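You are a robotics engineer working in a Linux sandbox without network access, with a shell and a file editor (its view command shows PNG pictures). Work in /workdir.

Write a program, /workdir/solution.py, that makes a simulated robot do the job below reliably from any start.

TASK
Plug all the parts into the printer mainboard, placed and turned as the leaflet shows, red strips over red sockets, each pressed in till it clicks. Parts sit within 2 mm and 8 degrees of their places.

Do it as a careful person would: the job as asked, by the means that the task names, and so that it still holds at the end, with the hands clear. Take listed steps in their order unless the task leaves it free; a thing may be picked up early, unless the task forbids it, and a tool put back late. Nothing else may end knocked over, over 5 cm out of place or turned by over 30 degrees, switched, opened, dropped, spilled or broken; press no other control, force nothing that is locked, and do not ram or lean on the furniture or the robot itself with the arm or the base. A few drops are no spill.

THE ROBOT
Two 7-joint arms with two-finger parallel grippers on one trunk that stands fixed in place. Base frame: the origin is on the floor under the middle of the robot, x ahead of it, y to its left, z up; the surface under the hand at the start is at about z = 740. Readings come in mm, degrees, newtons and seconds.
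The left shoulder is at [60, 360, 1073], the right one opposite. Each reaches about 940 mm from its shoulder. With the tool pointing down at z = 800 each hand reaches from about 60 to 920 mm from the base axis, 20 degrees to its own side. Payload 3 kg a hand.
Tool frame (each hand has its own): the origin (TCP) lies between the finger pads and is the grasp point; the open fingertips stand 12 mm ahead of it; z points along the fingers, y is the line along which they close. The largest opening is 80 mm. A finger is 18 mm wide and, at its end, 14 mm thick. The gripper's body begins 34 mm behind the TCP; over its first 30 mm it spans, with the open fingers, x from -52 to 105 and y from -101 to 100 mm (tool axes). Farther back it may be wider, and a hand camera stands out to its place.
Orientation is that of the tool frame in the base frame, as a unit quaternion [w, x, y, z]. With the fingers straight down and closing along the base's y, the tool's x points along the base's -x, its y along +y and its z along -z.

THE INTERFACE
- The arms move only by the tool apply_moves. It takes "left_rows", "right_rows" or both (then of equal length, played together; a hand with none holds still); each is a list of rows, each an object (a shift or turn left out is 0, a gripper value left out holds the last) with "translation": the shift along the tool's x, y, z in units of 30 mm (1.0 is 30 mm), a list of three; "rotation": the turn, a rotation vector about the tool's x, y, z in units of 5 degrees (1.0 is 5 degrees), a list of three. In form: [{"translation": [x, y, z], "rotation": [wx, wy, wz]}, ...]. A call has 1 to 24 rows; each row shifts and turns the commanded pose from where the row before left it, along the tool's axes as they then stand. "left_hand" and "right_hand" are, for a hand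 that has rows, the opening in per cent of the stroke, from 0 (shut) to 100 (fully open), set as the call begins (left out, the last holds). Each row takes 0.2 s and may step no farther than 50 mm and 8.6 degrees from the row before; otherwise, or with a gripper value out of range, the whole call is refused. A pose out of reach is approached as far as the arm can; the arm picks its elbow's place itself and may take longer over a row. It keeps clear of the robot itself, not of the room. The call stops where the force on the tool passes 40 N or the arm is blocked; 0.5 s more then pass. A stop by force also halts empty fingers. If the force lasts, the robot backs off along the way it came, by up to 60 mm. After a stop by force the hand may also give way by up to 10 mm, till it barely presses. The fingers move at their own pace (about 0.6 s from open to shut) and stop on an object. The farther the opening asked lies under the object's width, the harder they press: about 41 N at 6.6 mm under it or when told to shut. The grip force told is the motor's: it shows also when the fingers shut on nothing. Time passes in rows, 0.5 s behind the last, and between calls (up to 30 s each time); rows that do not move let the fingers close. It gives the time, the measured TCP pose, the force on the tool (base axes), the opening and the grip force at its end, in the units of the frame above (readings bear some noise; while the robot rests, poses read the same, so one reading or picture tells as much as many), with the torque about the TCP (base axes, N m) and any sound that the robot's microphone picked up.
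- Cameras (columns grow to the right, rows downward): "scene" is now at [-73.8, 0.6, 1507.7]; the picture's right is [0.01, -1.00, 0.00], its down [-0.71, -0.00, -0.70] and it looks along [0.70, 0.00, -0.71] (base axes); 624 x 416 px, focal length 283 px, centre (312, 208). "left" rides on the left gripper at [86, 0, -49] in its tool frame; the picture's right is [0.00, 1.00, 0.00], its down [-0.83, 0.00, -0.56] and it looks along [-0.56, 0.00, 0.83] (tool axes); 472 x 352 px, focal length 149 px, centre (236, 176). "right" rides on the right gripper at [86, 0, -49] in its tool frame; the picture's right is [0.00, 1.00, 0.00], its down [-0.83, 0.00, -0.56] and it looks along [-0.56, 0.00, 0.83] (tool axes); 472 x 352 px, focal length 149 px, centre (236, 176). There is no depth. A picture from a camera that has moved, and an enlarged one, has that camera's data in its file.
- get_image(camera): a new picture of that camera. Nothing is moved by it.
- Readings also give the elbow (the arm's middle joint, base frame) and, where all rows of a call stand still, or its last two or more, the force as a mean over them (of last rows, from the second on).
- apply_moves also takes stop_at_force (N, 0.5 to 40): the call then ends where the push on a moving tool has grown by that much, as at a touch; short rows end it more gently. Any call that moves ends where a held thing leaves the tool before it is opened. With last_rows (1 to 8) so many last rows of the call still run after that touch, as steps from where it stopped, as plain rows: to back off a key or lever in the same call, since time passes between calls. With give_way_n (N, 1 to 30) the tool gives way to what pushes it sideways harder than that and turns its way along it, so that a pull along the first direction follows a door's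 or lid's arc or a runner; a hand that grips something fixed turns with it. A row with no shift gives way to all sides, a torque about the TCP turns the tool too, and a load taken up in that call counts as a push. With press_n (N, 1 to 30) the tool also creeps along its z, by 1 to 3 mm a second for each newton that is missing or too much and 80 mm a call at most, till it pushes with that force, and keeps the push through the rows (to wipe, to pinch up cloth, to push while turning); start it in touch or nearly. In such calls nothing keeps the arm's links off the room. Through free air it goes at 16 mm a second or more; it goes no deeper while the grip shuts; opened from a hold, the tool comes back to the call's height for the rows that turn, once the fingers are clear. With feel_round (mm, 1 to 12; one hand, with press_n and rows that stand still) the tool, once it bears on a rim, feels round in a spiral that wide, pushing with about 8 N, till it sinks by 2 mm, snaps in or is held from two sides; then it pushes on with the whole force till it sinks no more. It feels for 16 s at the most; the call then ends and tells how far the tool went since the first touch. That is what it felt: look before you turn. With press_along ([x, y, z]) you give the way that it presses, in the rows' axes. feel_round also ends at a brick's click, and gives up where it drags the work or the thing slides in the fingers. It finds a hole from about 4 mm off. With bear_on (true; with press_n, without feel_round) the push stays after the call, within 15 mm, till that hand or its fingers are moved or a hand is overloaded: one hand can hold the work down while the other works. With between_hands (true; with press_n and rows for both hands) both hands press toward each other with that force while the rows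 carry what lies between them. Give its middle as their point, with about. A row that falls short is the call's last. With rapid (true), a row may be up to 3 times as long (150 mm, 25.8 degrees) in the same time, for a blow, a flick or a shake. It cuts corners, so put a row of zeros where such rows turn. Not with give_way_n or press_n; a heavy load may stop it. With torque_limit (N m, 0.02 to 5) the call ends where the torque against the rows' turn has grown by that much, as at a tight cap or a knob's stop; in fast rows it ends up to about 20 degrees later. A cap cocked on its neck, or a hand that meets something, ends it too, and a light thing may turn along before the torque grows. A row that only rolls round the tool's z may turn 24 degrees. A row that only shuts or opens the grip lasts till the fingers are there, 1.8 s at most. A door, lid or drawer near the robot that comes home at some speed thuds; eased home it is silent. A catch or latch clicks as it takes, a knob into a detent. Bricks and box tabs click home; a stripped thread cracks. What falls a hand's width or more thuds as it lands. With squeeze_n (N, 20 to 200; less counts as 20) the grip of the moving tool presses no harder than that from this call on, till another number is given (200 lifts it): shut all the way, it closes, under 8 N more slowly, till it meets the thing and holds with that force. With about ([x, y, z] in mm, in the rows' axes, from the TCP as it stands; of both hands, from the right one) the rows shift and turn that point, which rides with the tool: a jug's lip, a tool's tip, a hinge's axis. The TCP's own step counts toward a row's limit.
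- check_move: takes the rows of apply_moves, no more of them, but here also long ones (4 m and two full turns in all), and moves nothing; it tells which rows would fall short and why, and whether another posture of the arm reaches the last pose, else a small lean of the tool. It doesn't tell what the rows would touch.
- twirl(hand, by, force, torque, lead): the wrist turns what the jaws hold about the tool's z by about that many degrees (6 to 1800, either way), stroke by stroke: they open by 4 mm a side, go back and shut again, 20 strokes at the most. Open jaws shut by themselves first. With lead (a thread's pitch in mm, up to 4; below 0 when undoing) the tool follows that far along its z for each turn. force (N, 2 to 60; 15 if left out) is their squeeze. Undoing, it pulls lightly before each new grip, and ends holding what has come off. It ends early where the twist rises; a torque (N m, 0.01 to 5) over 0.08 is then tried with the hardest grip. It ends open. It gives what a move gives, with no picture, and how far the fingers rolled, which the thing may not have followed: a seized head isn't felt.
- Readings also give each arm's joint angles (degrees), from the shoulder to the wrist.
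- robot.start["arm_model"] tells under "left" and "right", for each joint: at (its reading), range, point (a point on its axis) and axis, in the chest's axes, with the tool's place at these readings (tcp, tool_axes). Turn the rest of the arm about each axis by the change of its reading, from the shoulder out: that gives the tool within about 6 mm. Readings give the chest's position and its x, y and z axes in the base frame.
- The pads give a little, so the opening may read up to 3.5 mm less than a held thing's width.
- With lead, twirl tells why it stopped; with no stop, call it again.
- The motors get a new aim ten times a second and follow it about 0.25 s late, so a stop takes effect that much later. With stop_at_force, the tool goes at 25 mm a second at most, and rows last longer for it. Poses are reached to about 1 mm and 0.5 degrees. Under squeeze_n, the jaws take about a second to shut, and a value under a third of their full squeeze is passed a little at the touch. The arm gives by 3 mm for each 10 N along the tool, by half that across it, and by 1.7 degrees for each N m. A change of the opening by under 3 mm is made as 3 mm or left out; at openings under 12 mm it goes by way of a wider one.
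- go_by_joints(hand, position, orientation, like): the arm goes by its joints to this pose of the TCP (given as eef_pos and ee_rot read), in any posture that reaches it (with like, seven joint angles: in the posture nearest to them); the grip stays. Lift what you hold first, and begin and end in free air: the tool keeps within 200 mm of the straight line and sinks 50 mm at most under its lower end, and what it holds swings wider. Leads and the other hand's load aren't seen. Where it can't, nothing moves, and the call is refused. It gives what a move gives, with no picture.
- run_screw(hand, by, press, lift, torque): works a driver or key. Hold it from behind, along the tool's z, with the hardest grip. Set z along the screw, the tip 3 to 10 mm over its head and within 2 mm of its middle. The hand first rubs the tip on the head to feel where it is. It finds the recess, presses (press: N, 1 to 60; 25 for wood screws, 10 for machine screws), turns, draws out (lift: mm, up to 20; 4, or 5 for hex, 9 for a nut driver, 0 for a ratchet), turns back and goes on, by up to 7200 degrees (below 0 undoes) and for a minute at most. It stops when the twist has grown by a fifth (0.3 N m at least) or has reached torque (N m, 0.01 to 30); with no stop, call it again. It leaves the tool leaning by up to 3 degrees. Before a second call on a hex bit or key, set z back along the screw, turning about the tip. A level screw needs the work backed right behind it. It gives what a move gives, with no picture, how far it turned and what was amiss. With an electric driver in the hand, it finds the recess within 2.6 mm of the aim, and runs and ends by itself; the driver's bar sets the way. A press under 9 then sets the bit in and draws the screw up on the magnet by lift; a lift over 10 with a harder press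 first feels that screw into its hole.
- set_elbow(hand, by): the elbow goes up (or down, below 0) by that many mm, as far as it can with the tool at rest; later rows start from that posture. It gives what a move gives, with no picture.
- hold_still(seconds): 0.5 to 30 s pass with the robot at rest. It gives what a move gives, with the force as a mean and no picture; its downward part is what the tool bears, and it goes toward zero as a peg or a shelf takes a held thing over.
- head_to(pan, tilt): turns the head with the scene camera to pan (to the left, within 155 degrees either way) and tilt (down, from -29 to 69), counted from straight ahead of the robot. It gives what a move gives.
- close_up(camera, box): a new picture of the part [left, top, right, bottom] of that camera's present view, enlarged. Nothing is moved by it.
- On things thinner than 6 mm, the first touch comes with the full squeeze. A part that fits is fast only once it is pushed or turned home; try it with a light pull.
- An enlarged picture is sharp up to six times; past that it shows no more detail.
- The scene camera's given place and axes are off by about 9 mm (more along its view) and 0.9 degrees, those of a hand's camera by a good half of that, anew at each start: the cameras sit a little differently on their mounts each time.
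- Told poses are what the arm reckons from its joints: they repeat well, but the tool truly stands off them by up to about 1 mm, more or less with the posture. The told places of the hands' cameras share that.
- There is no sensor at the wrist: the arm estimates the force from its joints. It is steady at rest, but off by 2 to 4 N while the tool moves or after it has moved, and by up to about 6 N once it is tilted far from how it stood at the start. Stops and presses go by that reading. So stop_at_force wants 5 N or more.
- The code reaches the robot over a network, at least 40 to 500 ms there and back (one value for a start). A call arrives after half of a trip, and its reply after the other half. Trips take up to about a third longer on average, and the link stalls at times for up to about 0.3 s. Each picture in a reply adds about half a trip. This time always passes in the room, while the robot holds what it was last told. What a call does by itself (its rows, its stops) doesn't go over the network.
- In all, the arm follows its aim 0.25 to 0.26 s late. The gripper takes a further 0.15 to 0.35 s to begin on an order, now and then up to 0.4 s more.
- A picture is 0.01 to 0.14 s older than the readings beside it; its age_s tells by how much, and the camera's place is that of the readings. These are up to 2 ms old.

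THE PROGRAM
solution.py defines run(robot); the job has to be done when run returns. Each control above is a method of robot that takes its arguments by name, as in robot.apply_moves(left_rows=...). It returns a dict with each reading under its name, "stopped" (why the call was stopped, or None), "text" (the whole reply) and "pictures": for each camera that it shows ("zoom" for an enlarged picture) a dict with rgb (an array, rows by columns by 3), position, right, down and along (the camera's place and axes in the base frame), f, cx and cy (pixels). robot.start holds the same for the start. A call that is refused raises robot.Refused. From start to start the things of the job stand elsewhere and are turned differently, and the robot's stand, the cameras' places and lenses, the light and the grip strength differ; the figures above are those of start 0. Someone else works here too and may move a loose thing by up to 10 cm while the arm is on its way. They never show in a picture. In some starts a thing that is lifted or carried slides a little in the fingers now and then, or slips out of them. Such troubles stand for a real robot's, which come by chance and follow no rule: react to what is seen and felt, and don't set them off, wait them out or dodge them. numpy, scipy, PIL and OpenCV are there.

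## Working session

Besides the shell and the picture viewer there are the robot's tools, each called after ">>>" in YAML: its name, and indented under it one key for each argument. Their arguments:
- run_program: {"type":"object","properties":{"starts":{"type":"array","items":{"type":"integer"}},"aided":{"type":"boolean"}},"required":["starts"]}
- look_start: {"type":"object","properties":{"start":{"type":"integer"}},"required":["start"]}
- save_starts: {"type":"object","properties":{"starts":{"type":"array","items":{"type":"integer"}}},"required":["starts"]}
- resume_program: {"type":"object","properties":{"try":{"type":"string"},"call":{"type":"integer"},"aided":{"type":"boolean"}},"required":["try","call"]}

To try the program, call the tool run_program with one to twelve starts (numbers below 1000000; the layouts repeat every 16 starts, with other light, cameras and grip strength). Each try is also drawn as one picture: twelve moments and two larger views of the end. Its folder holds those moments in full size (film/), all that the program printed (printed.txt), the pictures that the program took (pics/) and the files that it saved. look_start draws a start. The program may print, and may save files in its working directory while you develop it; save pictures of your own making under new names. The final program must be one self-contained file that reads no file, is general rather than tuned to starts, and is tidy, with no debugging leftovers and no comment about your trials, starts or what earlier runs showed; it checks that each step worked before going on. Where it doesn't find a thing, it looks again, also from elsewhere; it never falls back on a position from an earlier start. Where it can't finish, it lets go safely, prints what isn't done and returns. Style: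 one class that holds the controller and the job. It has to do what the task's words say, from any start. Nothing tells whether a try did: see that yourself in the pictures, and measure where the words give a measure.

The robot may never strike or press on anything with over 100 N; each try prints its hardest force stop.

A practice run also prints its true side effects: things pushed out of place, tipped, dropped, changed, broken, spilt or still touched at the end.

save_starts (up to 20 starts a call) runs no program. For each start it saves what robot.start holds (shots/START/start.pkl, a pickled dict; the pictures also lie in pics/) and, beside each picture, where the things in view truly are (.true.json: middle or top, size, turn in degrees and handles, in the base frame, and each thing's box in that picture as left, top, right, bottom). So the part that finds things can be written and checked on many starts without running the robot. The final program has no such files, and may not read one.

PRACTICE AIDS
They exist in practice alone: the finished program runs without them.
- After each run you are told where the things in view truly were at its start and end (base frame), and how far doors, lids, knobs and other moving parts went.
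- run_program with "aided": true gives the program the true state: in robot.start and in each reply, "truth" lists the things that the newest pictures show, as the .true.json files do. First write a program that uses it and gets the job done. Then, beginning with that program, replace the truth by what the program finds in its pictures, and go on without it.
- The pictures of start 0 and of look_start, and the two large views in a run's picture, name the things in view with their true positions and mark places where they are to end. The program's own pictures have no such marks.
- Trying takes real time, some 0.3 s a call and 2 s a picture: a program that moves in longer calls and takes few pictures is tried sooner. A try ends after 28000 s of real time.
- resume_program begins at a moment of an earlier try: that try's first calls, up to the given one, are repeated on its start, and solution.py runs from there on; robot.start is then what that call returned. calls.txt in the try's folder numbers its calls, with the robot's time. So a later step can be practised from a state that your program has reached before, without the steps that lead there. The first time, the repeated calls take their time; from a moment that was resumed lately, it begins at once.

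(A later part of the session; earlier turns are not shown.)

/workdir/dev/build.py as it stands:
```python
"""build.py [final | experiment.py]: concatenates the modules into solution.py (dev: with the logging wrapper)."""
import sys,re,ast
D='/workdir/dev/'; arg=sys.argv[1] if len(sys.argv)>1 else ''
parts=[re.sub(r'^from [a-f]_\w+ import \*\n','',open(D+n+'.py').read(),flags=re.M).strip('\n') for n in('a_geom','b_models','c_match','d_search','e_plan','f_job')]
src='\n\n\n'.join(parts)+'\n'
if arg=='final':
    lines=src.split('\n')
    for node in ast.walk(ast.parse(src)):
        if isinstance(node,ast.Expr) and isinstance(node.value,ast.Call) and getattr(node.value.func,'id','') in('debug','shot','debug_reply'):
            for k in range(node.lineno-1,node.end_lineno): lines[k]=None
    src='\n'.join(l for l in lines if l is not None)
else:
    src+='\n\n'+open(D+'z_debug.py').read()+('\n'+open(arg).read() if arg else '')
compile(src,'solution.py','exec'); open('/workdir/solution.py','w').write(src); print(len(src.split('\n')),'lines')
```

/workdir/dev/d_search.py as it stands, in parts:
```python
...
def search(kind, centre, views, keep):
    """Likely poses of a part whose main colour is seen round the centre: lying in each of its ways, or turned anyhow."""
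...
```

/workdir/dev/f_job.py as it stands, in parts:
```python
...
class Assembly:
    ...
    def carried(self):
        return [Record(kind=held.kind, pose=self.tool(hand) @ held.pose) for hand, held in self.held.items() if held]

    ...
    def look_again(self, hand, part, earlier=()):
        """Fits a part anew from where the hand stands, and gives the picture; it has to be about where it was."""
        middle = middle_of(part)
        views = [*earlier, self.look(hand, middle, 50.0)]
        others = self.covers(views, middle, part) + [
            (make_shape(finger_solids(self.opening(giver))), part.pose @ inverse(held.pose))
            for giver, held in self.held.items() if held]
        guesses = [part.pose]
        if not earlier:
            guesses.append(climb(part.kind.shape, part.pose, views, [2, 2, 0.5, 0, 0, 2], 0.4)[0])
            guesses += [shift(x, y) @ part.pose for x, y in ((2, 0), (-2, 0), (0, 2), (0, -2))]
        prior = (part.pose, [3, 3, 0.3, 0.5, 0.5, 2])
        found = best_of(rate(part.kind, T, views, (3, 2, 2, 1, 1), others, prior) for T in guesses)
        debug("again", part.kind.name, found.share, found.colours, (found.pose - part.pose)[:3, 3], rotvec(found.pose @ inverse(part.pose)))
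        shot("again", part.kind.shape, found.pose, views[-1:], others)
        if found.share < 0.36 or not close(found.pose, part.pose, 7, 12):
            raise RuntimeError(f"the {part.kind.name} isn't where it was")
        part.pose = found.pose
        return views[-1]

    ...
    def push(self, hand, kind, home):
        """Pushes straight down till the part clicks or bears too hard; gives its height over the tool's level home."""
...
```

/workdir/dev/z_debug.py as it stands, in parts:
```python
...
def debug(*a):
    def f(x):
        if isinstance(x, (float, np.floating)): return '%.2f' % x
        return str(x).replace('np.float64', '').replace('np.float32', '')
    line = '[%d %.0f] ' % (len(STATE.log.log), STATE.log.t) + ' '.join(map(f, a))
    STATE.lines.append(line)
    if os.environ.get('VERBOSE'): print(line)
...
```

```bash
        """The other hand takes the part by its top."""
        taker, held = OTHER[giver], self.held[giver]
        debug("PASS", held.kind.name, giver, taking.merit, taking.place[:3, 2])
        self.bring(giver, taking.place)
        self.look_in_hand(giver)
        grasp = taking_grasp(held.kind, held.pose, self.opening(giver) + 1, taking.top)
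        part = Record(kind=held.kind, pose=self.tool(giver) @ held.pose)
        if not held.sure or not grasp or grasp.merit < 6.5 or slack(taker, part.pose @ grasp.tool) < 0:
            return
        self.travel(grasp.opening, **{taker: part.pose @ grasp.tool @ shift(z=-40)})
        try:
            self.held = {giver: None, taker: self.take(taker, part, grasp)}
            self.grip(giver, max(self.opening(giver) + 8, 12))
        finally:
            self.play({hand: line(self.aim[hand], self.aim[hand] @ shift(z=-40), 15.0) for hand in HANDS})
        self.park(giver)
        self.look_in_hand(taker, self.held[taker].guesses)

    def sight_board(self, hand, step, views=()):
        """Fits the board anew as this hand sees it round a socket; gives how far that socket was off."""
        board, before = self.fixtures[BOARD.name], self.seat(step)
        views = [*views, self.look(hand, before[:3, 3], 130.0)]
        if self.refit(board, views) < 0.5 and self.refit(board, views + [self.look(hand)], 120) < 0.3:
            raise RuntimeError("the mainboard isn't where it was")
        return apart(before, self.seat(step))[0]

    def push(self, hand, kind, home):
        """Pushes straight down till the part clicks or bears too hard; gives its height over the tool's level home."""
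        rest, self.clicked = self.force(hand), False
        while not self.clicked:
            force, height = self.force(hand) - rest, self.tool(hand)[2, 3] - home
            debug("  push", height, force)
            limit = RIM_PUSH if height > 0.55 * kind.pins and not kind.tight else FULL_PUSH
            if force[2] > limit or height < -4 or self.aim[hand][2, 3] < home - 30:
                break
            sideways = 0.1 * (force[:2] - np.clip(force[:2], -1, 1))
            if not self.play({hand: [shift(*sideways, -1.5) @ self.aim[hand]]}):
                break
        height = self.tool(hand)[2, 3] - home
        debug("pushed", self.clicked, height, self.force(hand) - rest)
        self.move(hand, self.tool(hand))
        return height

    def plug(self, hand, seat):
        held = self.held[hand]
        kind = held.kind
        debug("PLUG", kind.name, hand, seat.step, seat.way, seat.spare)

        def target(height, x=0.0, y=0.0):
            return self.seat(seat.step) @ shift(x, y, height) @ turn(z=seat.way) @ inverse(held.pose)

        for _ in range(3):
            self.bring(hand, target(CEILING - self.seat(seat.step)[2, 3] + kind.pins))
            if self.sight_board(hand, seat.step, [self.look_in_hand(hand)]) < 8:
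                break
        for x, y in AIM_OFFSETS:
            if not held.sure or not self.can_plug(hand, seat):
                return self.withdraw(hand)
            if not self.move(hand, target(kind.pins + 5), 5.0, stop_at_force=8):
                raise RuntimeError(f"the {kind.name} met something over its socket")
            self.sight_board(hand, seat.step, [self.look_in_hand(hand)])
            self.move(hand, target(kind.pins + 3, x, y), 5.0)
            self.hone(hand, target(kind.pins + 3, x, y), 0.2)
            height = self.push(hand, kind, target(0)[2, 3])
            debug("ERROR", kind.name, (inverse(self.seat(seat.step)) @ self.tool(hand) @ held.pose)[:3, 3], (x, y))
            if self.clicked or height < 0.5 * kind.pins:
                break
            self.move(hand, target(kind.pins + 5), 3.0)
        else:
            held.sure = False
            return self.withdraw(hand)
        self.held[hand] = None
        self.grip(hand, max(self.opening(hand) + 6, 12))
        self.withdraw(hand)
        self.check_seated(hand, kind, seat, self.clicked)

    def press_home(self, part, seat):
        """Presses with shut fingers on the top of a part that stands in its socket."""
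        kind = part.kind
        grips = [shift(z=kind.top + TIP) @ turn(z=yaw) @ DOWN for yaw in (0, 180)]
        hand, grip = max(itertools.product(HANDS, grips), key=lambda way: reach(way[0], self.seat(seat.step) @ way[1]))
        debug("PRESS", kind.name, hand, seat.step)
        self.loose = [other for other in self.loose if other is not part]
        self.bring(hand, hovering(self.seat(seat.step) @ grip), 12.0)
        self.sight_board(hand, seat.step)
        self.grip(hand, 0)
        self.move(hand, shift(z=kind.pins + 3) @ self.seat(seat.step) @ grip, 5.0, stop_at_force=8)
        self.push(hand, Record(pins=kind.pins, tight=True), (self.seat(seat.step) @ grip)[2, 3])
        self.withdraw(hand)
        self.grip(hand, 40)
        self.check_seated(hand, kind, seat, True)

    def check_seated(self, hand, kind, seat, pressed):
        """Counts a step as done if its part was pressed home and is seen to sit in its place."""
        part = Record(kind=kind, pose=self.seat(seat.step, seat.way))
        self.hints = [(kind.colour, middle_of(part))]
        if pressed:
            self.seated[seat.step] = seat.way
            try:
                self.sight_board(hand, seat.step)
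            finally:
                del self.seated[seat.step]
            part.pose = self.seat(seat.step, seat.way)
            self.look_again(hand, part)
            debug("SEATED", kind.name, (inverse(self.seat(seat.step, seat.way)) @ part.pose)[:3, 3], rotvec(inverse(self.seat(seat.step, seat.way)) @ part.pose))
            if close(part.pose, self.seat(seat.step, seat.way), 2, 8):
                self.seated[seat.step], self.hints = seat.way, []

    # ------------------------------------------------------------ the job

    def advance(self, kind):
        """Does the next thing that brings a part of this kind nearer to its socket."""
        if not self.fixtures_known:
            self.find_fixtures()
        for hand, held in self.held.items():
            if held:
                held.tries += 1
                if held.kind is kind and held.sure and held.tries <= 3:
                    seat = self.best_seat(hand, kind, inverse(held.pose))
                    if self.can_plug(hand, seat):
                        return self.plug(hand, seat)
                    taking = self.best_taking(hand, kind, held.pose, self.opening(hand) + 1)
                    if taking:
                        return self.pass_on(hand, taking)
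                return self.put_down(hand)
        if any(kind is missing for missing in self.wanted()):
            self.find_parts()
        parts = [part for part in self.loose if part.kind is kind]
        for part in parts:
            if self.standing_in(part):
                return self.press_home(part, self.standing_in(part))
        grasps = [grasp for grasp in map(self.best_grasp, parts) if grasp]
        if not grasps:
            self.loose = [part for part in self.loose if part.kind is not kind]
            raise RuntimeError(f"no {kind.name} is found that can be taken")
        return self.pick(max(grasps, key=lambda grasp: grasp.merit))

    def back_off(self):
        """After a setback: notes what has left the hands, and takes them clear of the table."""
        self.fixtures_known = False
        for hand in HANDS:
            self.aim[hand] = self.aim[hand] if close(self.aim[hand], self.tool(hand), 15, 5) else self.tool(hand)
            held = self.held[hand]
            if held:
                self.grip(hand, 0)
            if held and self.opening(hand) < EMPTY:
                self.hints = [(held.kind.colour, np.array([*(self.tool(hand) @ held.pose)[:2, 3], TABLE + 10]))]
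                self.held[hand] = None
            if self.tool(hand)[2, 3] < CEILING + TIP:
                self.withdraw(hand)
        for hand in sorted(HANDS, key=lambda hand: -SIDE[hand] * self.tool(hand)[1, 3]):
            self.park(hand)

    def work_on(self, kind):
        """Plugs in all parts of a kind, unless it goes wrong too often."""
        setbacks, clear = self.setbacks, True
        for _ in range(20 + 8 * len(self.open_steps(kind))):
            if not self.open_steps(kind) or self.setbacks > setbacks + 8:
                break
            try:
                if not clear:
                    self.back_off()
                clear = True
                self.advance(kind)
            except (RuntimeError, self.robot.Refused) as setback:
                print(f"{kind.name}: {setback}")
                debug("SETBACK", kind.name, setback)
                self.setbacks, clear = self.setbacks + 1, False

    def run(self):
        for kind in KINDS:
            self.work_on(kind)
        for hand in HANDS:
            if self.held[hand]:
                self.put_down(hand)
            self.park(hand)
        missing = [STEPS[step][0].name for step in range(len(STEPS)) if step not in self.seated]
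        print(f"Not plugged in: {', '.join(missing)}." if missing else "All parts are plugged in.")


def run(robot):
    Assembly(robot).run()
'''
open('f_job.py','w').write(new)

s=open('a_geom.py').read()
s=s.replace('''def between(A''','''def close(A, B, distance, angle):
    return np.all(np.array(apart(A, B)) < [distance, angle])


def between(A''')
open('a_geom.py','w').write(s)
s=open('e_plan.py').read()
s=s.replace('''def line(A''','''def reach(hand, T):
    """The arm's slack at a grasp and on its way in; a hand doesn't go far over to the other's side."""
    return min(slack(hand, T), slack(hand, T @ shift(z=-45)), 260 + SIDE[hand] * T[1, 3])


def nearer_hand(point):
    return "left" if point[1] > 20 else "right"


def line(A''')
s=s.replace('''def settled(''','''def middle_of(part):
    return apply(part.pose, part.kind.middle)


def settled(''').replace("if np.all(np.array(apart(T, home)) < [3.5, 6]):","if close(T, home, 3.5, 6):")
open('e_plan.py','w').write(s)
s=open('z_debug.py').read()
s=s.replace('''def shot(''','''def debug_reply(r):
    if r.get('stopped') or r.get('heard'): debug('REPLY', r.get('heard'), (r.get('stopped') or '')[:160])
def shot(''').replace("seated={k: dump(t) for k, t in j.seated.items()}","seated=j.seated")
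s=s.replace('''            c = np.clip(((P''','''            if len(P) and np.ptp(P, axis=0).max() > 260: im = cv2.resize(cv2.copyMakeBorder(im, 60, 60, 0, 0, 0), (260, 260), interpolation=cv2.INTER_AREA); im = cv2.copyMakeBorder(im, 0, 92, 0, 212, 0); P = np.array([[0, 0]])
            c = np.clip(((P''')
open('z_debug.py','w').write(s)
s=open('build.py').read()
s=s.replace("in('debug','shot')","in('debug','shot','debug_reply')"); open('build.py','w').write(s)
E
python3 build.py && python3 -m pyflakes /workdir/solution.py 2>/dev/null | head; cd /workdir; python3 -c "import solution"
```

```text
1748 lines
```

```bash
cd /workdir/dev && python3 - <<'E'
s=open('f_job.py').read()
s=s.replace("        prior = (part.pose, [3, 3, 0.3, 0.5, 0.5, 2])\n","        prior = (part.pose, [2, 2, 2, 1, 1, 1] if self.carried() else [3, 3, 0.3, 0.5, 0.5, 2])\n")
open('f_job.py','w').write(s)
E
python3 build.py
```

```text
1748 lines
```

>>> run_program:
  starts: [44,45,46,47]

```text
start 44: the program ran to its end; ended at 2137 s after 1257 calls; force stops 0; side effects: mb wifi is still touched; picture: runs/012_start44/film.png
truly, at the start (base frame, mm): printer mainboard middle [619.0, 164.0, 752.0], turned -91.0 degrees; stepper driver middle [873.0, -82.0, 747.0], turned 163.0 degrees; stepper driver middle [713.0, -90.0, 757.0], turned 90.0 degrees; stepper driver middle [490.0, 10.0, 747.0], turned -151.0 degrees; stepper driver middle [823.0, -151.0, 747.0], turned 73.0 degrees; stepper driver middle [637.0, -90.0, 757.0], turned -90.0 degrees; wireless module middle [560.0, -64.0, 747.0], turned -148.0 degrees; heater relay middle [522.0, 485.0, 748.0], turned -142.0 degrees; memory card middle [635.0, 328.0, 760.0], turned -90.0 degrees; terminal block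 middle [538.0, 376.0, 746.0], turned 65.0 degrees; terminal block middle [565.0, 499.0, 746.0], turned -89.0 degrees; blade fuse middle [677.0, 421.0, 756.0], turned -90.0 degrees; blade fuse middle [748.0, 296.0, 751.0], turned -136.0 degrees; driver tray middle [675.0, -90.0, 746.0], turned -90.0 degrees; fuse tray middle [675.0, 390.0, 748.0], turned -90.0 degrees
truly, at the end (base frame, mm): printer mainboard middle [627.0, -46.0, 763.0], turned -114.0 degrees; stepper driver middle [676.0, -21.0, 776.0], turned -114.0 degrees; stepper driver middle [628.0, -127.0, 778.0], turned -114.0 degrees; stepper driver middle [664.0, -48.0, 777.0], turned -114.0 degrees; stepper driver middle [652.0, -74.0, 777.0], turned -114.0 degrees; stepper driver middle [640.0, -101.0, 778.0], turned -114.0 degrees; wireless module middle [543.0, -520.0, 902.0], turned 150.0 degrees; heater relay middle [522.0, 485.0, 748.0], turned -142.0 degrees; memory card middle [635.0, 328.0, 760.0], turned -90.0 degrees; terminal block middle [538.0, 376.0, 746.0], turned 65.0 degrees; terminal block middle [565.0, 499.0, 746.0], turned -89.0 degrees; fuse tray middle [675.0, 390.0, 748.0], turned -90.0 degrees
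ainboard isn't found
heater relay: the mainboard isn't found
heater relay: the mainboard isn't found
terminal block: the mainboard isn't found
terminal block: the mainboard isn't found
terminal block: the mainboard isn't found
terminal block: the mainboard isn't found
terminal block: the mainboard isn't found
terminal block: the mainboard isn't found
terminal block: the mainboard isn't found
terminal block: the mainboard isn't found
terminal block: the mainboard isn't found
yellow fuse: the mainboard isn't found
yellow fuse: the mainboard isn't found
yellow fuse: the mainboard isn't found
yellow fuse: the mainboard isn't found
yellow fuse: the mainboard isn't found
yellow fuse: the mainboard isn't found
yellow fuse: the mainboard isn't found
yellow fuse: the mainboard isn't found
yellow fuse: the mainboard isn't found
blue fuse: the mainboard isn't found
blue fuse: the mainboard isn't found
blue fuse: the mainboard isn't found
blue fuse: the mainboard isn't found
blue fuse: the mainboard isn't found
blue fuse: the mainboard isn't found
blue fuse: the mainboard isn't found
blue fuse: the mainboard isn't found
blue fuse: the mainboard isn't found
red fuse: the mainboard isn't found
red fuse: the mainboard isn't found
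red fuse: the mainboard isn't found
red fuse: the mainboard isn't found
red fuse: the mainboard isn't found
red fuse: the mainboard isn't found
red fuse: the mainboard isn't found
red fuse: the mainboard isn't found
red fuse: the mainboard isn't found
memory card: the mainboard isn't found
memory card: the mainboard isn't found
memory card: the mainboard isn't found
memory card: the mainboard isn't found
memory card: the mainboard isn't found
memory card: the mainboard isn't found
memory card: the mainboard isn't found
memory card: the mainboard isn't found
memory card: the mainboard isn't found
Traceback (most recent call last):
  File "solution.py", line 1743, in run
    (experiment if 'experiment' in globals() else Assembly.run)(STATE.job)
    ~~~~~~~~~~~~~~~~~~~~~~~~~~~~~~~~~~~~~~~~~~~~~~~~~~~~~~~~~~~^^^^^^^^^^^
  File "solution.py", line 1688, in run
    self.put_down(hand)
    ~~~~~~~~~~~~~^^^^^^
  File "solution.py", line 1503, in put_down
    held, place = self.held[hand], self.best_place(hand)
                                   ~~~~~~~~~~~~~~~^^^^^^
  File "solution.py", line 1460, in best_place
    raise RuntimeError(f"there is no place to set the {held.kind.name} down")
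RuntimeError: there is no place to set the wireless module down

start 45: the program ran to its end; ended at 1608 s after 1247 calls; force stops 0; side effects: none; picture: runs/012_start45/film.png
truly, at the start (base frame, mm): printer mainboard middle [600.0, 0.0, 752.0], turned -90.0 degrees; stepper driver middle [694.0, -110.0, 747.0], turned -124.0 degrees; stepper driver middle [663.0, -240.0, 757.0], turned 90.0 degrees; stepper driver middle [466.0, -61.0, 747.0], turned 65.0 degrees; stepper driver middle [731.0, -307.0, 747.0], turned 96.0 degrees; stepper driver middle [587.0, -240.0, 757.0], turned -90.0 degrees; wireless module middle [545.0, -330.0, 749.0], turned 20.0 degrees; heater relay middle [561.0, 132.0, 748.0], turned -25.0 degrees; memory card middle [583.0, 180.0, 760.0], turned -94.0 degrees; terminal block middle [606.0, 125.0, 746.0], turned -86.0 degrees; terminal block middle [722.0, 242.0, 750.0], turned 43.0 degrees; blade fuse middle [428.0, 271.0, 742.0], turned 158.0 degrees; blade fuse middle [631.0, 270.0, 756.0], turned -94.0 degrees; blade fuse middle [566.0, 337.0, 751.0], turned 176.0 degrees; driver tray middle [625.0, -240.0, 746.0], turned -90.0 degrees; fuse tray middle [627.0, 239.0, 748.0], turned -94.0 degrees
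truly, at the end (base frame, mm): printer mainboard middle [592.0, -6.0, 752.0], turned -90.0 degrees; stepper driver middle [626.0, -79.0, 766.0], turned -90.0 degrees; stepper driver middle [626.0, 37.0, 766.0], turned -89.0 degrees; stepper driver middle [626.0, -21.0, 766.0], turned -90.0 degrees; stepper driver middle [626.0, -50.0, 766.0], turned -90.0 degrees; stepper driver middle [626.0, 8.0, 766.0], turned -90.0 degrees; wireless module middle [566.0, -74.0, 761.0], turned -90.0 degrees; heater relay middle [586.0, -4.0, 765.0], turned 91.0 degrees; memory card middle [548.0, -36.0, 768.0], turned -90.0 degrees; terminal block middle [590.0, 69.0, 766.0], turned 91.0 degrees; terminal block middle [626.0, 70.0, 766.0], turned -90.0 degrees; blade fuse middle [552.0, 69.0, 764.0], turned -90.0 degrees; blade fuse middle [552.0, 1.0, 764.0], turned 90.0 degrees; driver tray middle [625.0, -240.0, 746.0], turned -90.0 degrees; fuse tray middle [632.0, 238.0, 748.0], turned -95.0 degrees
yellow fuse: the fingers missed the yellow fuse
memory card: no memory card is found that can be taken
All parts are plugged in.

start 46: the program ran to its end; ended at 1281 s after 1042 calls; force stops 0; side effects: none; picture: runs/012_start46/film.png
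truly, at the start (base frame, mm): printer mainboard middle [600.0, 50.0, 752.0], turned -90.0 degrees; stepper driver middle [729.0, 100.0, 747.0], turned -152.0 degrees; stepper driver middle [663.0, -190.0, 757.0], turned 90.0 degrees; stepper driver middle [583.0, -342.0, 747.0], turned 29.0 degrees; stepper driver middle [789.0, -188.0, 747.0], turned 98.0 degrees; stepper driver middle [587.0, -190.0, 757.0], turned -90.0 degrees; wireless module middle [475.0, -51.0, 747.0], turned 102.0 degrees; heater relay middle [462.0, 188.0, 748.0], turned -106.0 degrees; memory card middle [585.0, 228.0, 760.0], turned -90.0 degrees; terminal block middle [623.0, 245.0, 750.0], turned -54.0 degrees; terminal block middle [612.0, 174.0, 746.0], turned 86.0 degrees; blade fuse middle [643.0, 488.0, 742.0], turned 34.0 degrees; blade fuse middle [810.0, 335.0, 742.0], turned 24.0 degrees; driver tray middle [625.0, -190.0, 746.0], turned -90.0 degrees; fuse tray middle [625.0, 290.0, 748.0], turned -90.0 degrees; leaflet middle [879.0, 60.0, 873.0], turned -94.0 degrees
truly, at the end (base frame, mm): printer mainboard middle [604.0, 49.0, 752.0], turned -90.0 degrees; stepper driver middle [639.0, -25.0, 766.0], turned -90.0 degrees; stepper driver middle [638.0, 91.0, 766.0], turned -90.0 degrees; stepper driver middle [638.0, 4.0, 766.0], turned -90.0 degrees; stepper driver middle [638.0, 62.0, 766.0], turned -90.0 degrees; wireless module middle [579.0, -19.0, 761.0], turned -90.0 degrees; heater relay middle [598.0, 51.0, 765.0], turned -90.0 degrees; memory card middle [560.0, 19.0, 768.0], turned -90.0 degrees; terminal block middle [638.0, 124.0, 766.0], turned -90.0 degrees; terminal block middle [602.0, 124.0, 766.0], turned -90.0 degrees; blade fuse middle [564.0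, 124.0, 765.0], turned -89.0 degrees; blade fuse middle [564.0, 56.0, 764.0], turned 90.0 degrees; fuse tray middle [628.0, 288.0, 748.0], turned -90.0 degrees; driver tray middle [625.0, -190.0, 746.0], turned -90.0 degrees
terminal block: a move was stopped: stopped in row 11 (left hand): the held thing left the tool; the commanded pose is now the measured one
All parts are plugged in.

start 47: the program ran to its end; ended at 2227 s after 1411 calls; force stops 0; side effects: mb fuse blue is still touched; picture: runs/012_start47/film.png
truly, at the start (base frame, mm): printer mainboard middle [571.0, 33.0, 752.0], turned -90.0 degrees; stepper driver middle [763.0, -201.0, 747.0], turned -120.0 degrees; stepper driver middle [663.0, -190.0, 757.0], turned 90.0 degrees; stepper driver middle [706.0, -339.0, 747.0], turned 27.0 degrees; stepper driver middle [362.0, -28.0, 747.0], turned -113.0 degrees; stepper driver middle [587.0, -190.0, 757.0], turned -90.0 degrees; wireless module middle [508.0, -296.0, 747.0], turned 8.0 degrees; heater relay middle [539.0, 264.0, 752.0], turned -81.0 degrees; memory card middle [557.0, 200.0, 760.0], turned -94.0 degrees; terminal block middle [831.0, 339.0, 746.0], turned 87.0 degrees; terminal block middle [687.0, 440.0, 746.0], turned -106.0 degrees; blade fuse middle [683.0, 131.0, 742.0], turned 58.0 degrees; blade fuse middle [605.0, 289.0, 756.0], turned -94.0 degrees; blade fuse middle [543.0, 169.0, 751.0], turned -171.0 degrees; fuse tray middle [601.0, 259.0, 748.0], turned -94.0 degrees; driver tray middle [625.0, -190.0, 746.0], turned -90.0 degrees
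truly, at the end (base frame, mm): printer mainboard middle [572.0, 31.0, 752.0], turned -89.0 degrees; stepper driver middle [606.0, 16.0, 766.0], turned -89.0 degrees; stepper driver middle [605.0, 45.0, 766.0], turned -89.0 degrees; stepper driver middle [607.0, -42.0, 766.0], turned -89.0 degrees; stepper driver middle [606.0, -13.0, 766.0], turned -89.0 degrees; stepper driver middle [605.0, 74.0, 766.0], turned -89.0 degrees; wireless module middle [547.0, -37.0, 761.0], turned -88.0 degrees; heater relay middle [566.0, 33.0, 765.0], turned 91.0 degrees; memory card middle [557.0, 199.0, 760.0], turned -94.0 degrees; terminal block middle [585.0, 100.0, 764.0], turned 87.0 degrees; terminal block middle [604.0, 107.0, 766.0], turned -89.0 degrees; blade fuse middle [530.0, 106.0, 764.0], turned -89.0 degrees; blade fuse middle [537.0, 518.0, 896.0], turned 30.0 degrees; blade fuse middle [543.0, 169.0, 751.0], turned -171.0 degrees; driver tray middle [626.0, -189.0, 746.0], turned -90.0 degrees; leaflet middle [823.0, 59.0, 873.0], turned -90.0 degrees
nal block is found that can be taken
yellow fuse: there is no place to set the yellow fuse down
yellow fuse: there is no place to set the yellow fuse down
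yellow fuse: there is no place to set the yellow fuse down
yellow fuse: a move was stopped: stopped in row 8 (left hand): the held thing left the tool; the commanded pose is now the measured one
blue fuse: there is no place to set the blue fuse down
blue fuse: there is no place to set the blue fuse down
blue fuse: there is no place to set the blue fuse down
blue fuse: there is no place to set the blue fuse down
blue fuse: there is no place to set the blue fuse down
blue fuse: there is no place to set the blue fuse down
blue fuse: there is no place to set the blue fuse down
blue fuse: there is no place to set the blue fuse down
blue fuse: there is no place to set the blue fuse down
red fuse: there is no place to set the blue fuse down
red fuse: there is no place to set the blue fuse down
red fuse: there is no place to set the blue fuse down
red fuse: there is no place to set the blue fuse down
red fuse: there is no place to set the blue fuse down
red fuse: there is no place to set the blue fuse down
red fuse: there is no place to set the blue fuse down
red fuse: there is no place to set the blue fuse down
red fuse: there is no place to set the blue fuse down
memory card: there is no place to set the blue fuse down
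memory card: there is no place to set the blue fuse down
memory card: there is no place to set the blue fuse down
memory card: there is no place to set the blue fuse down
memory card: there is no place to set the blue fuse down
memory card: there is no place to set the blue fuse down
memory card: there is no place to set the blue fuse down
memory card: there is no place to set the blue fuse down
memory card: there is no place to set the blue fuse down
Traceback (most recent call last):
  File "solution.py", line 1743, in run
    (experiment if 'experiment' in globals() else Assembly.run)(STATE.job)
    ~~~~~~~~~~~~~~~~~~~~~~~~~~~~~~~~~~~~~~~~~~~~~~~~~~~~~~~~~~~^^^^^^^^^^^
  File "solution.py", line 1688, in run
    self.put_down(hand)
    ~~~~~~~~~~~~~^^^^^^
  File "solution.py", line 1503, in put_down
    held, place = self.held[hand], self.best_place(hand)
                                   ~~~~~~~~~~~~~~~^^^^^^
  File "solution.py", line 1460, in best_place
    raise RuntimeError(f"there is no place to set the {held.kind.name} down")
RuntimeError: there is no place to set the blue fuse down
```

```bash
cd /workdir; grep -n "SETBACK\|REPLY" runs/012_start44/debug.txt | head -12 | cut -c1-200; n=$(grep -n "PICK wireless" runs/012_start44/debug.txt | head -1 | cut -d: -f1); sed -n "$n,+75p" runs/012_start44/debug.txt | cut -c1-190
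```

```text
63:[130 190] REPLY snap 
93:[175 240] REPLY snap 
130:[237 312] REPLY snap 
164:[297 391] REPLY snap 
206:[382 512] REPLY snap 
263:[461 592] SETBACK wireless module the mainboard isn't where it was
268:[475 622] SETBACK wireless module the mainboard isn't found
273:[488 646] SETBACK wireless module the mainboard isn't found
278:[501 672] SETBACK wireless module the mainboard isn't found
283:[514 697] SETBACK wireless module the mainboard isn't found
288:[527 720] SETBACK wireless module the mainboard isn't found
293:[540 746] SETBACK wireless module the mainboard isn't found
[388 518] PICK wireless module [560.02 -64.31 746.58] right 11.84 42.00 [ 0.  0. 10.] [-0.  0. -1.] [-0. -0. -1.]
[391 526] again wireless module 0.73 445.66 [ 0.11  0.04 -0.16] [ 0.08  0.26 -0.04]
[397 534] again wireless module 0.65 320.40 [ 0.02  0.03 -0.04] [-0.12 -0.03 -0.04]
[399 537] gripped 33.00 34.00 28.00 [1.1 0.  0.5]
[402 540] in hand right wireless module 0.63 33.00 [ 0.21 -0.06 -0.17] [ 0.37  0.06 -0.15] along -0.27
[402 540] PLUG wireless module right 5 0 20
[404 544] in hand right wireless module 0.64 33.00 [ 0.07  0.   -0.09] [ 0.15 -0.03  0.28] along -0.11
[405 544] refit mainboard 0.61 [(0.61)] [-0.85 -0.65 -0.33] [-0.08  0.06 -0.12]
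[407 547] in hand right wireless module 0.63 33.00 [ 0.2  -0.04 -0.11] [-0.11  0.04  0.12] along -0.23
[408 547] refit mainboard 0.54 [(0.54)] [-0.31  0.31 -0.15] [0.07 0.03 0.06]
[412 551]   push 8.70 [0. 0. 0.]
[413 552]   push 7.60 [ 0.8 -0.6  1.3]
[414 553]   push 6.70 [ 0.5 -0.2  2.9]
[415 554]   push 5.90 [ 0.  -0.5  5.1]
[416 554]   push 5.10 [ 0.1 -1.1  7.2]
[417 555]   push 4.90 [-1.  -2.1 10.3]
[418 556]   push 4.90 [-1.9 -2.9 12.6]
[419 557]   push 4.30 [-1.1 -2.6 14.9]
[419 557] pushed False 4.30 [-1.1 -2.6 14.9]
[420 558] ERROR wireless module [-0.16  1.43  4.2 ] (0, 0)
[423 560] in hand right wireless module 0.56 33.00 [-0.3  -0.03  0.16] [ 0.02 -0.24  0.05] along 0.34
[424 560] refit mainboard 0.33 [(0.33)] [-3.77  0.55  1.22] [-0.07  0.04 -0.22]
[425 560] refit mainboard 0.34 [(0.34), (0.33), (0.34), (0.33), (0.31), (0.19)] [-0.34 -0.02 -0.12] [0.06 0.04 0.19]
[429 568]   push 9.18 [0. 0. 0.]
[430 568]   push 7.28 [0.3 0.1 1.2]
[431 569]   push 6.98 [-0.7  0.2  1.2]
[432 570]   push 5.98 [-1.1  0.3  2.5]
[433 571]   push 4.78 [-1.4 -0.8  5.1]
[434 571]   push 4.28 [-2.2 -1.5  7.8]
[435 572]   push 4.28 [-3.5 -2.4 10.9]
[436 573]   push 4.08 [-1.9 -1.7 11.7]
[437 574]   push 3.98 [-2.6 -2.5 14.1]
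[437 574] pushed False 3.98 [-2.6 -2.5 14.1]
[438 574] ERROR wireless module [0.56 1.19 4.18] (0, 0)
[441 577] in hand right wireless module 0.65 33.00 [ 0.17 -0.01 -0.11] [0.02 0.32 0.24] along -0.20
[442 577] refit mainboard 0.51 [(0.51)] [ 0.99  0.65 -1.14] [-0.04 -0.09  0.28]
[446 582]   push 8.90 [0. 0. 0.]
[447 582]   push 7.70 [0.1 0.5 0.3]
[448 583]   push 6.40 [0.3 0.7 2.9]
[449 584]   push 5.80 [1.6 2.  3.4]
[450 585]   push 5.30 [-0.9  0.6  6.1]
[451 586]   push 4.90 [-1.4 -0.4  8.7]
[452 586]   push 4.50 [-2.1 -1.5 10.7]
[453 587]   push 4.20 [-0.7 -0.5 11.5]
[454 588]   push 3.80 [-1.5 -1.6 13.7]
[455 588]   push 3.50 [-2.7 -2.6 17. ]
[455 588] pushed False 3.50 [-2.7 -2.6 17. ]
[456 590] ERROR wireless module [0.54 0.6  3.5 ] (1.1, 0)
[459 592] in hand right wireless module 0.52 33.00 [-0.46 -0.    0.26] [-0.08 -0.43 -0.22] along 0.52
[460 592] refit mainboard 0.15 [(0.15)] [ 0.68  0.63 -0.89] [ 0.02  0.14 -0.18]
[461 592] refit mainboard 0.27 [(0.19), (0.25), (0.26), (0.27), (0.27), (0.22)] [-2.45  1.39  3.25] [-0.17  0.12 -1.41]
[461 592] SETBACK wireless module the mainboard isn't where it was
[468 606] rough [(array([633., -48.]), -113), (array([789.,  52.]), -103), (array([927., 297.]), -111), (array([ 672., -100.]), -88)]
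[471 614] refit mainboard 0.27 [(0.25), (0.25), (0.27), (0.26), (0.26), (0.24)] [ 5.33 -0.71 -0.19] [ 0.06 -0.   -1.5 ]
[473 618] refit mainboard 0.30 [(0.28), (0.29), (0.3), (0.28), (0.29), (0.29)] [ 1.36 -5.59  2.51] [-0.01  0.04 -1.57]
[475 622] refit mainboard 0.24 [(0.24), (0.22), (0.23), (0.23), (0.24), (0.18)] [ 3.28  3.35 -0.65] [-0.02 -0.03 -1.38]
[475 622] SETBACK wireless module the mainboard isn't found
[481 632] rough [(array([631., -48.]), -117), (array([789.,  53.]), -104), (array([946., 129.]), -119), (array([671., -95.]), -91)]
[484 638] refit mainboard 0.33 [(0.33), (0.33), (0.29), (0.31), (0.33), (0.32)] [1.19 0.47 0.68] [ 0.04 -0.11  3.41]
[486 642] refit mainboard 0.29 [(0.29), (0.29), (0.27), (0.27), (0.29), (0.28)] [1.19 0.76 0.7 ] [-0.04  0.04 -0.1 ]
[488 646] refit mainboard 0.27 [(0.27), (0.12), (0.15), (0.16), (0.16), (0.26)] [ 3.91 -1.52  0.46] [ 0.01  0.09 -0.13]
[488 646] SETBACK wireless module the mainboard isn't found
[494 656] rough [(array([633., -48.]), -111), (array([787.,  51.]), -102), (array([677., 391.]), -88), (array([ 666., -102.]), -102)]
[497 664] refit mainboard 0.28 [(0.27), (0.28), (0.27), (0.26), (0.28), (0.26)] [ 7.08 -0.11 -0.82] [ 0.04  0.01 -2.96]
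[499 667] refit mainboard 0.30 [(0.27), (0.27), (0.3), (0.28), (0.27), (0.3)] [ 1.89 -4.88  2.62] [-0.01  0.01 -2.85]
[501 672] refit mainboard 0.25 [(0.24), (0.23), (0.25), (0.24), (0.24), (0.23)] [11.22  7.85 -2.97] [ 0.02 -0.05  0.01]
[501 672] SETBACK wireless module the mainboard isn't found
[507 682] rough [(array([633., -48.]), -112), (array([798.,  70.]), -95), (array([922., 278.]), -111), (array([ 672., -100.]), -89)]
[510 688] refit mainboard 0.27 [(0.27), (0.25), (0.26), (0.27), (0.26), (0.24)] [ 0.84 -0.66  0.49] [ 0.03 -0.07 -1.98]
[512 692] refit mainboard 0.30 [(0.28), (0.3), (0.3), (0.28), (0.29), (0.3)] [ 1.82 -5.53  2.54] [-0.    0.01 -2.25]
[514 697] refit mainboard 0.26 [(0.26), (0.18), (0.17), (0.19), (0.23), (0.17)] [-1.21  1.31 -0.83] [ 0.01 -0.02  0.26]
[514 697] SETBACK wireless module the mainboard isn't found
[520 706] rough [(array([631., -48.]), -117), (array([988.,  87.]), -79), (array([920., 286.]), -98), (array([679., -98.]), -94)]
[523 713] refit mainboard 0.33 [(0.33), (0.33), (0.27), (0.32), (0.33), (0.32)] [2.1  0.42 0.64] [ 0.01 -0.12  2.79]
[525 716] refit mainboard 0.28 [(0.27), (0.28), (0.27), (0.27), (0.27), (0.27)] [ 2.04  0.31 -0.47] [ 0.05  0.11 -0.05]
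[527 720] refit mainboard 0.30 [(0.27), (0.13), (0.14), (0.16), (0.16), (0.3)] [-0.69 -5.74  0.55] [ 0.01  0.13 -0.08]
```

View /workdir/runs/012_start44/film.png

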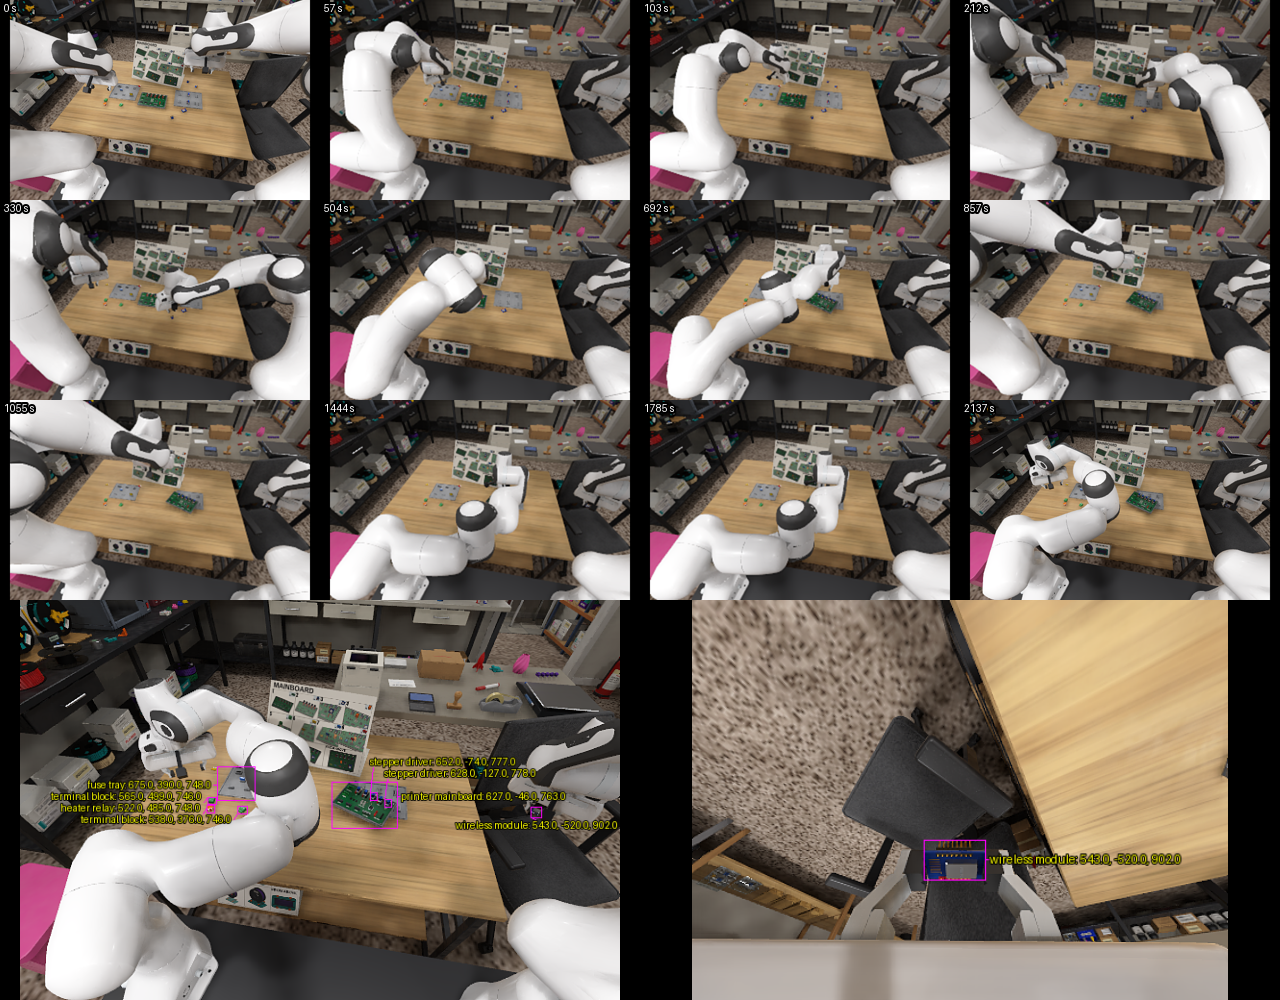

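```bash
cd /workdir && cat > dev/brief.py <<'E'
"""brief.py RUN [from_call to_call]: condensed log"""
import sys,re
L=open(sys.argv[1].rstrip('/')+'/debug.txt').read().split('\n')
if len(sys.argv)>2:
    a,b=int(sys.argv[2]),int(sys.argv[3]); push=[]
    for l in L:
        m=re.match(r'\[(\d+) ',l)
        if m and a<=int(m[1])<=b:
            if '  push' in l: w=l.replace('[',' ').replace(']',' ').split(); push.append('%.1f:%.0f'%(float(w[3]),float(w[-1]))); continue
            if push: print('   push',' '.join(push)); push=[]
            print(re.sub(r' +',' ',l)[:170])
else:
    out=[]
    for l in L:
        m=re.match(r'\[(\d+) (\d+)\] (\S+) (.*)',l)
        if not m: continue
        n,t,k,r=m.groups()
        if k=='PICK': out.append('\n%s/%ss %s %s'%(n,t,r.split('[')[0].split()[0][:5],re.sub(r'\.\d+','',re.search(r'\[.*?\]',r)[0]).replace(' ',' ')+r.split(']')[1][:13]))
        elif k in('PASS','PUT','PLUG','PRESS'): out.append(k.lower())
        elif k=='pushed': out.append('(%s %s)'%(r[0],r.split()[1]))
        elif k=='SEATED': out.append('OK'+re.sub(r' +',' ',re.search(r'\[.*?\]',r)[0]))
        elif k=='SETBACK': out.append('\n   %s !! %s'%(n,r[:90]))
        elif k in('touch','short'): out.append(k)
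        elif k=='REPLY' and 'stopped' in r and 'passed' in r: out.append('40N')
    print(re.sub(r' +',' ',' '.join(out)))
E
python3 dev/brief.py runs/012_start47 | head -30; python3 dev/brief.py runs/012_start45; python3 dev/brief.py runs/012_start46
```

```text
86/145s stepp [ 586 -188 757. ] right 15.44 plug (T -0.17) OK[-0.27 0.08 -0.28] 
129/193s stepp [ 662 -189 756] right 14.20 plug (T -0.42) OK[-0.09 0.03 -0.22] 
172/247s stepp [ 705 -338 747] right 11.50 pass short plug (T -0.67) OK[ 0.43 -0.11 -0.17] 
231/323s stepp [361 -28 747] right 10.98 pass short short plug (T -0.30) OK[ 0.23 0.01 -0.13] 
290/410s stepp [ 763 -201 747] right 4 22.0 put 
318/460s stepp [405 -50 747] left 10.80 2 pass plug short (T -0.39) OK[-0.05 0.07 -0.1 ] 
381/546s wirel [ 507 -295 746] right 4 34.0 put 
407/592s wirel [399 -50 746] left 10.97 4 plug (F 4.85) (F 4.84) (T -0.24) OK[ 0.11 -0.17 0.22] 
482/678s heate [539 264 751] right 6.96 2 pass plug (T -0.23) OK[-0.25 0.08 0.26] 
542/760s termi [686 440 746] left 10.77 2 pass plug (T -0.24) OK[0.03 0.01 0.02] 
604/845s termi [831 339 746] left 4 32.09 
 618 !! terminal block there is no place to set the terminal block down short 
 636 !! terminal block there is no place to set the terminal block down 
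 652 !! terminal block there is no place to set the terminal block down 
 668 !! terminal block there is no place to set the terminal block down 
 684 !! terminal block there is no place to set the terminal block down 
 702 !! terminal block there is no place to set the terminal block down 
 720 !! terminal block there is no place to set the terminal block down 
 730 !! terminal block a move was stopped: stopped in row 3 (left hand): the held thing left the t 
 781 !! terminal block no terminal block is found that can be taken 
781/1154s yello [683 131 742] left 4 29.57 
 794 !! yellow fuse there is no place to set the yellow fuse down 
 810 !! yellow fuse there is no place to set the yellow fuse down 
 828 !! yellow fuse there is no place to set the yellow fuse down 
 836 !! yellow fuse a move was stopped: stopped in row 8 (left hand): the held thing left the tool short 
926/1387s yello [435 61 742] left 6.52 26 pass plug (T 0.65) OK[ 0.29 -0.42 0.02] 
983/1466s blue [604 289 756] left 14.81 1 plug 
 1001 !! blue fuse there is no place to set the blue fuse down 
 1020 !! blue fuse there is no place to set the blue fuse down 

88/142s stepp [ 663 -239 757 ] right 16.00 plug (T 0.01) OK[-0.23 0.12 -0.08] 
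131/193s stepp [ 587 -239 757 ] right 15.30 plug (T -0.10) OK[-0.3 0.07 -0.02] 
170/234s stepp [465 -60 747] right 10.76 pass plug (T 0.36) OK[ 0.09 -0.04 -0.08] 
230/307s stepp [ 731 -307 747] right 9.69 2 pass plug (T -0.43) OK[ 0. 0.01 -0.01] 
285/380s stepp [ 695 -109 747] left 9.45 28 pass plug (T 1.14) OK[-0.65 -0. -0.09] 
341/451s wirel [ 545 -330 748] right 4 42.0 put 
367/492s wirel [398 -49 746] left 10.96 4 plug (F 4.82) (F 5.85) (T -1.03) OK[0.32 0.29 0.18] 
446/580s heate [561 132 747] right 10.09 pass plug (T 1.14) OK[0.4 0.16 0.2 ] 
503/656s termi [722 242 749] left 11.28 2 pass plug (T -0.33) OK[ 0.09 -0.13 -0.02] 
563/736s termi [606 125 746] left 6.60 23 pass plug (T 0.00) OK[-0.07 0.04 -0.01] 
618/810s yello [428 270 742] left 4 26.70 put 
646/858s yello [399. 46 742] right 6.44 2 touch pass short 
 678 !! yellow fuse the fingers missed the yellow fuse short pass plug (T 0.00) OK[ 0.24 -0.01 0.07] 
742/1008s blue [631 270 755] left 15.55 1 plug (F 5.62) (T 0.03) OK[0.02 0.06 0.06] 
801/1065s red [566 337 751] left 6.75 26 pass plug (F -0.11) 
868/1151s red [554 3 767] left 13.10 1 plug (T 1.23) OK[0.51 0.09 0.03] 
907/1197s memor [583 180 759] left 15.45 1 plug (F 7.20) (F 3.31) 
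 1005 !! memory card no memory card is found that can be taken 
1037/1367s memor [546 -30 771] right 10.34 pass plug (F 8.42) (F 6.87) (F 3.29) 
1154/1493s memor [547 -31 771] right 10.28 pass plug (F 3.50) press (T 0.28) OK[-0.61 0.47 -0. ]

86/137s stepp [ 662 -189 756] right 15.77 plug (T -0.52) OK[-0.24 -0.03 -0.24] 
129/186s stepp [ 586 -190 756] right 15.43 plug (T 0.02) OK[ 0. -0.15 -0.24] 
173/230s stepp [ 582 -342 747] right 10.97 pass plug (T 0.09) OK[ 0.22 0.04 -0.06] 
230/297s stepp [ 789 -187 747] right 10.44 pass plug (T -0.41) OK[ 0.41 -0. -0.1 ] 
289/372s stepp [727 100 747] left 10.20 2 pass plug (T -0.48) OK[-0.33 -0.04 -0.04] 
347/443s wirel [474 -51 746] right 11.13 plug (F 3.58) (T -2.64) OK[-0.49 0.18 0.15] 
406/508s heate [461 188 747] right 9.62 2 pass plug (T 0.11) OK[0.1 0.2 0.26] 
462/572s termi [622 244 750] left 11.23 2 touch pass 
 475 !! terminal block a move was stopped: stopped in row 11 (left hand): the held thing left the short 
497/629s termi [493 10 746] left 11.23 2 pass plug (T 0.01) OK[-0.05 0.02 -0.04] 
561/715s termi [610 173 746] left 4 32.09 put 
588/760s termi [398 53 746] left 11.19 2 pass plug (T 0.28) OK[ 0.15 -0.02 -0.04] 
649/840s yello [641 486 742] left 7.22 26 pass plug (F 3.81) (F -0.86) 
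763/975s yello [498 126 742] left 6.36 26 touch pass short plug (T 0.23) OK[-0.69 -0.43 0.01] 
826/1045s blue [626 320 754] left 15.20 1 plug (T -0.44) OK[0.13 0.36 0.04] 
867/1090s red [809 334 742] left 7.71 26 pass plug (F 3.97) (F -2.68) short 
963/1198s red [561 60 767] left 14.67 1 plug (T 2.38) OK[0.63 0.32 0.02] 
1001/1237s memor [584 227 758] left 15.32 1 plug (T -0.46) OK[-0.03 0.55 -0.01]
```

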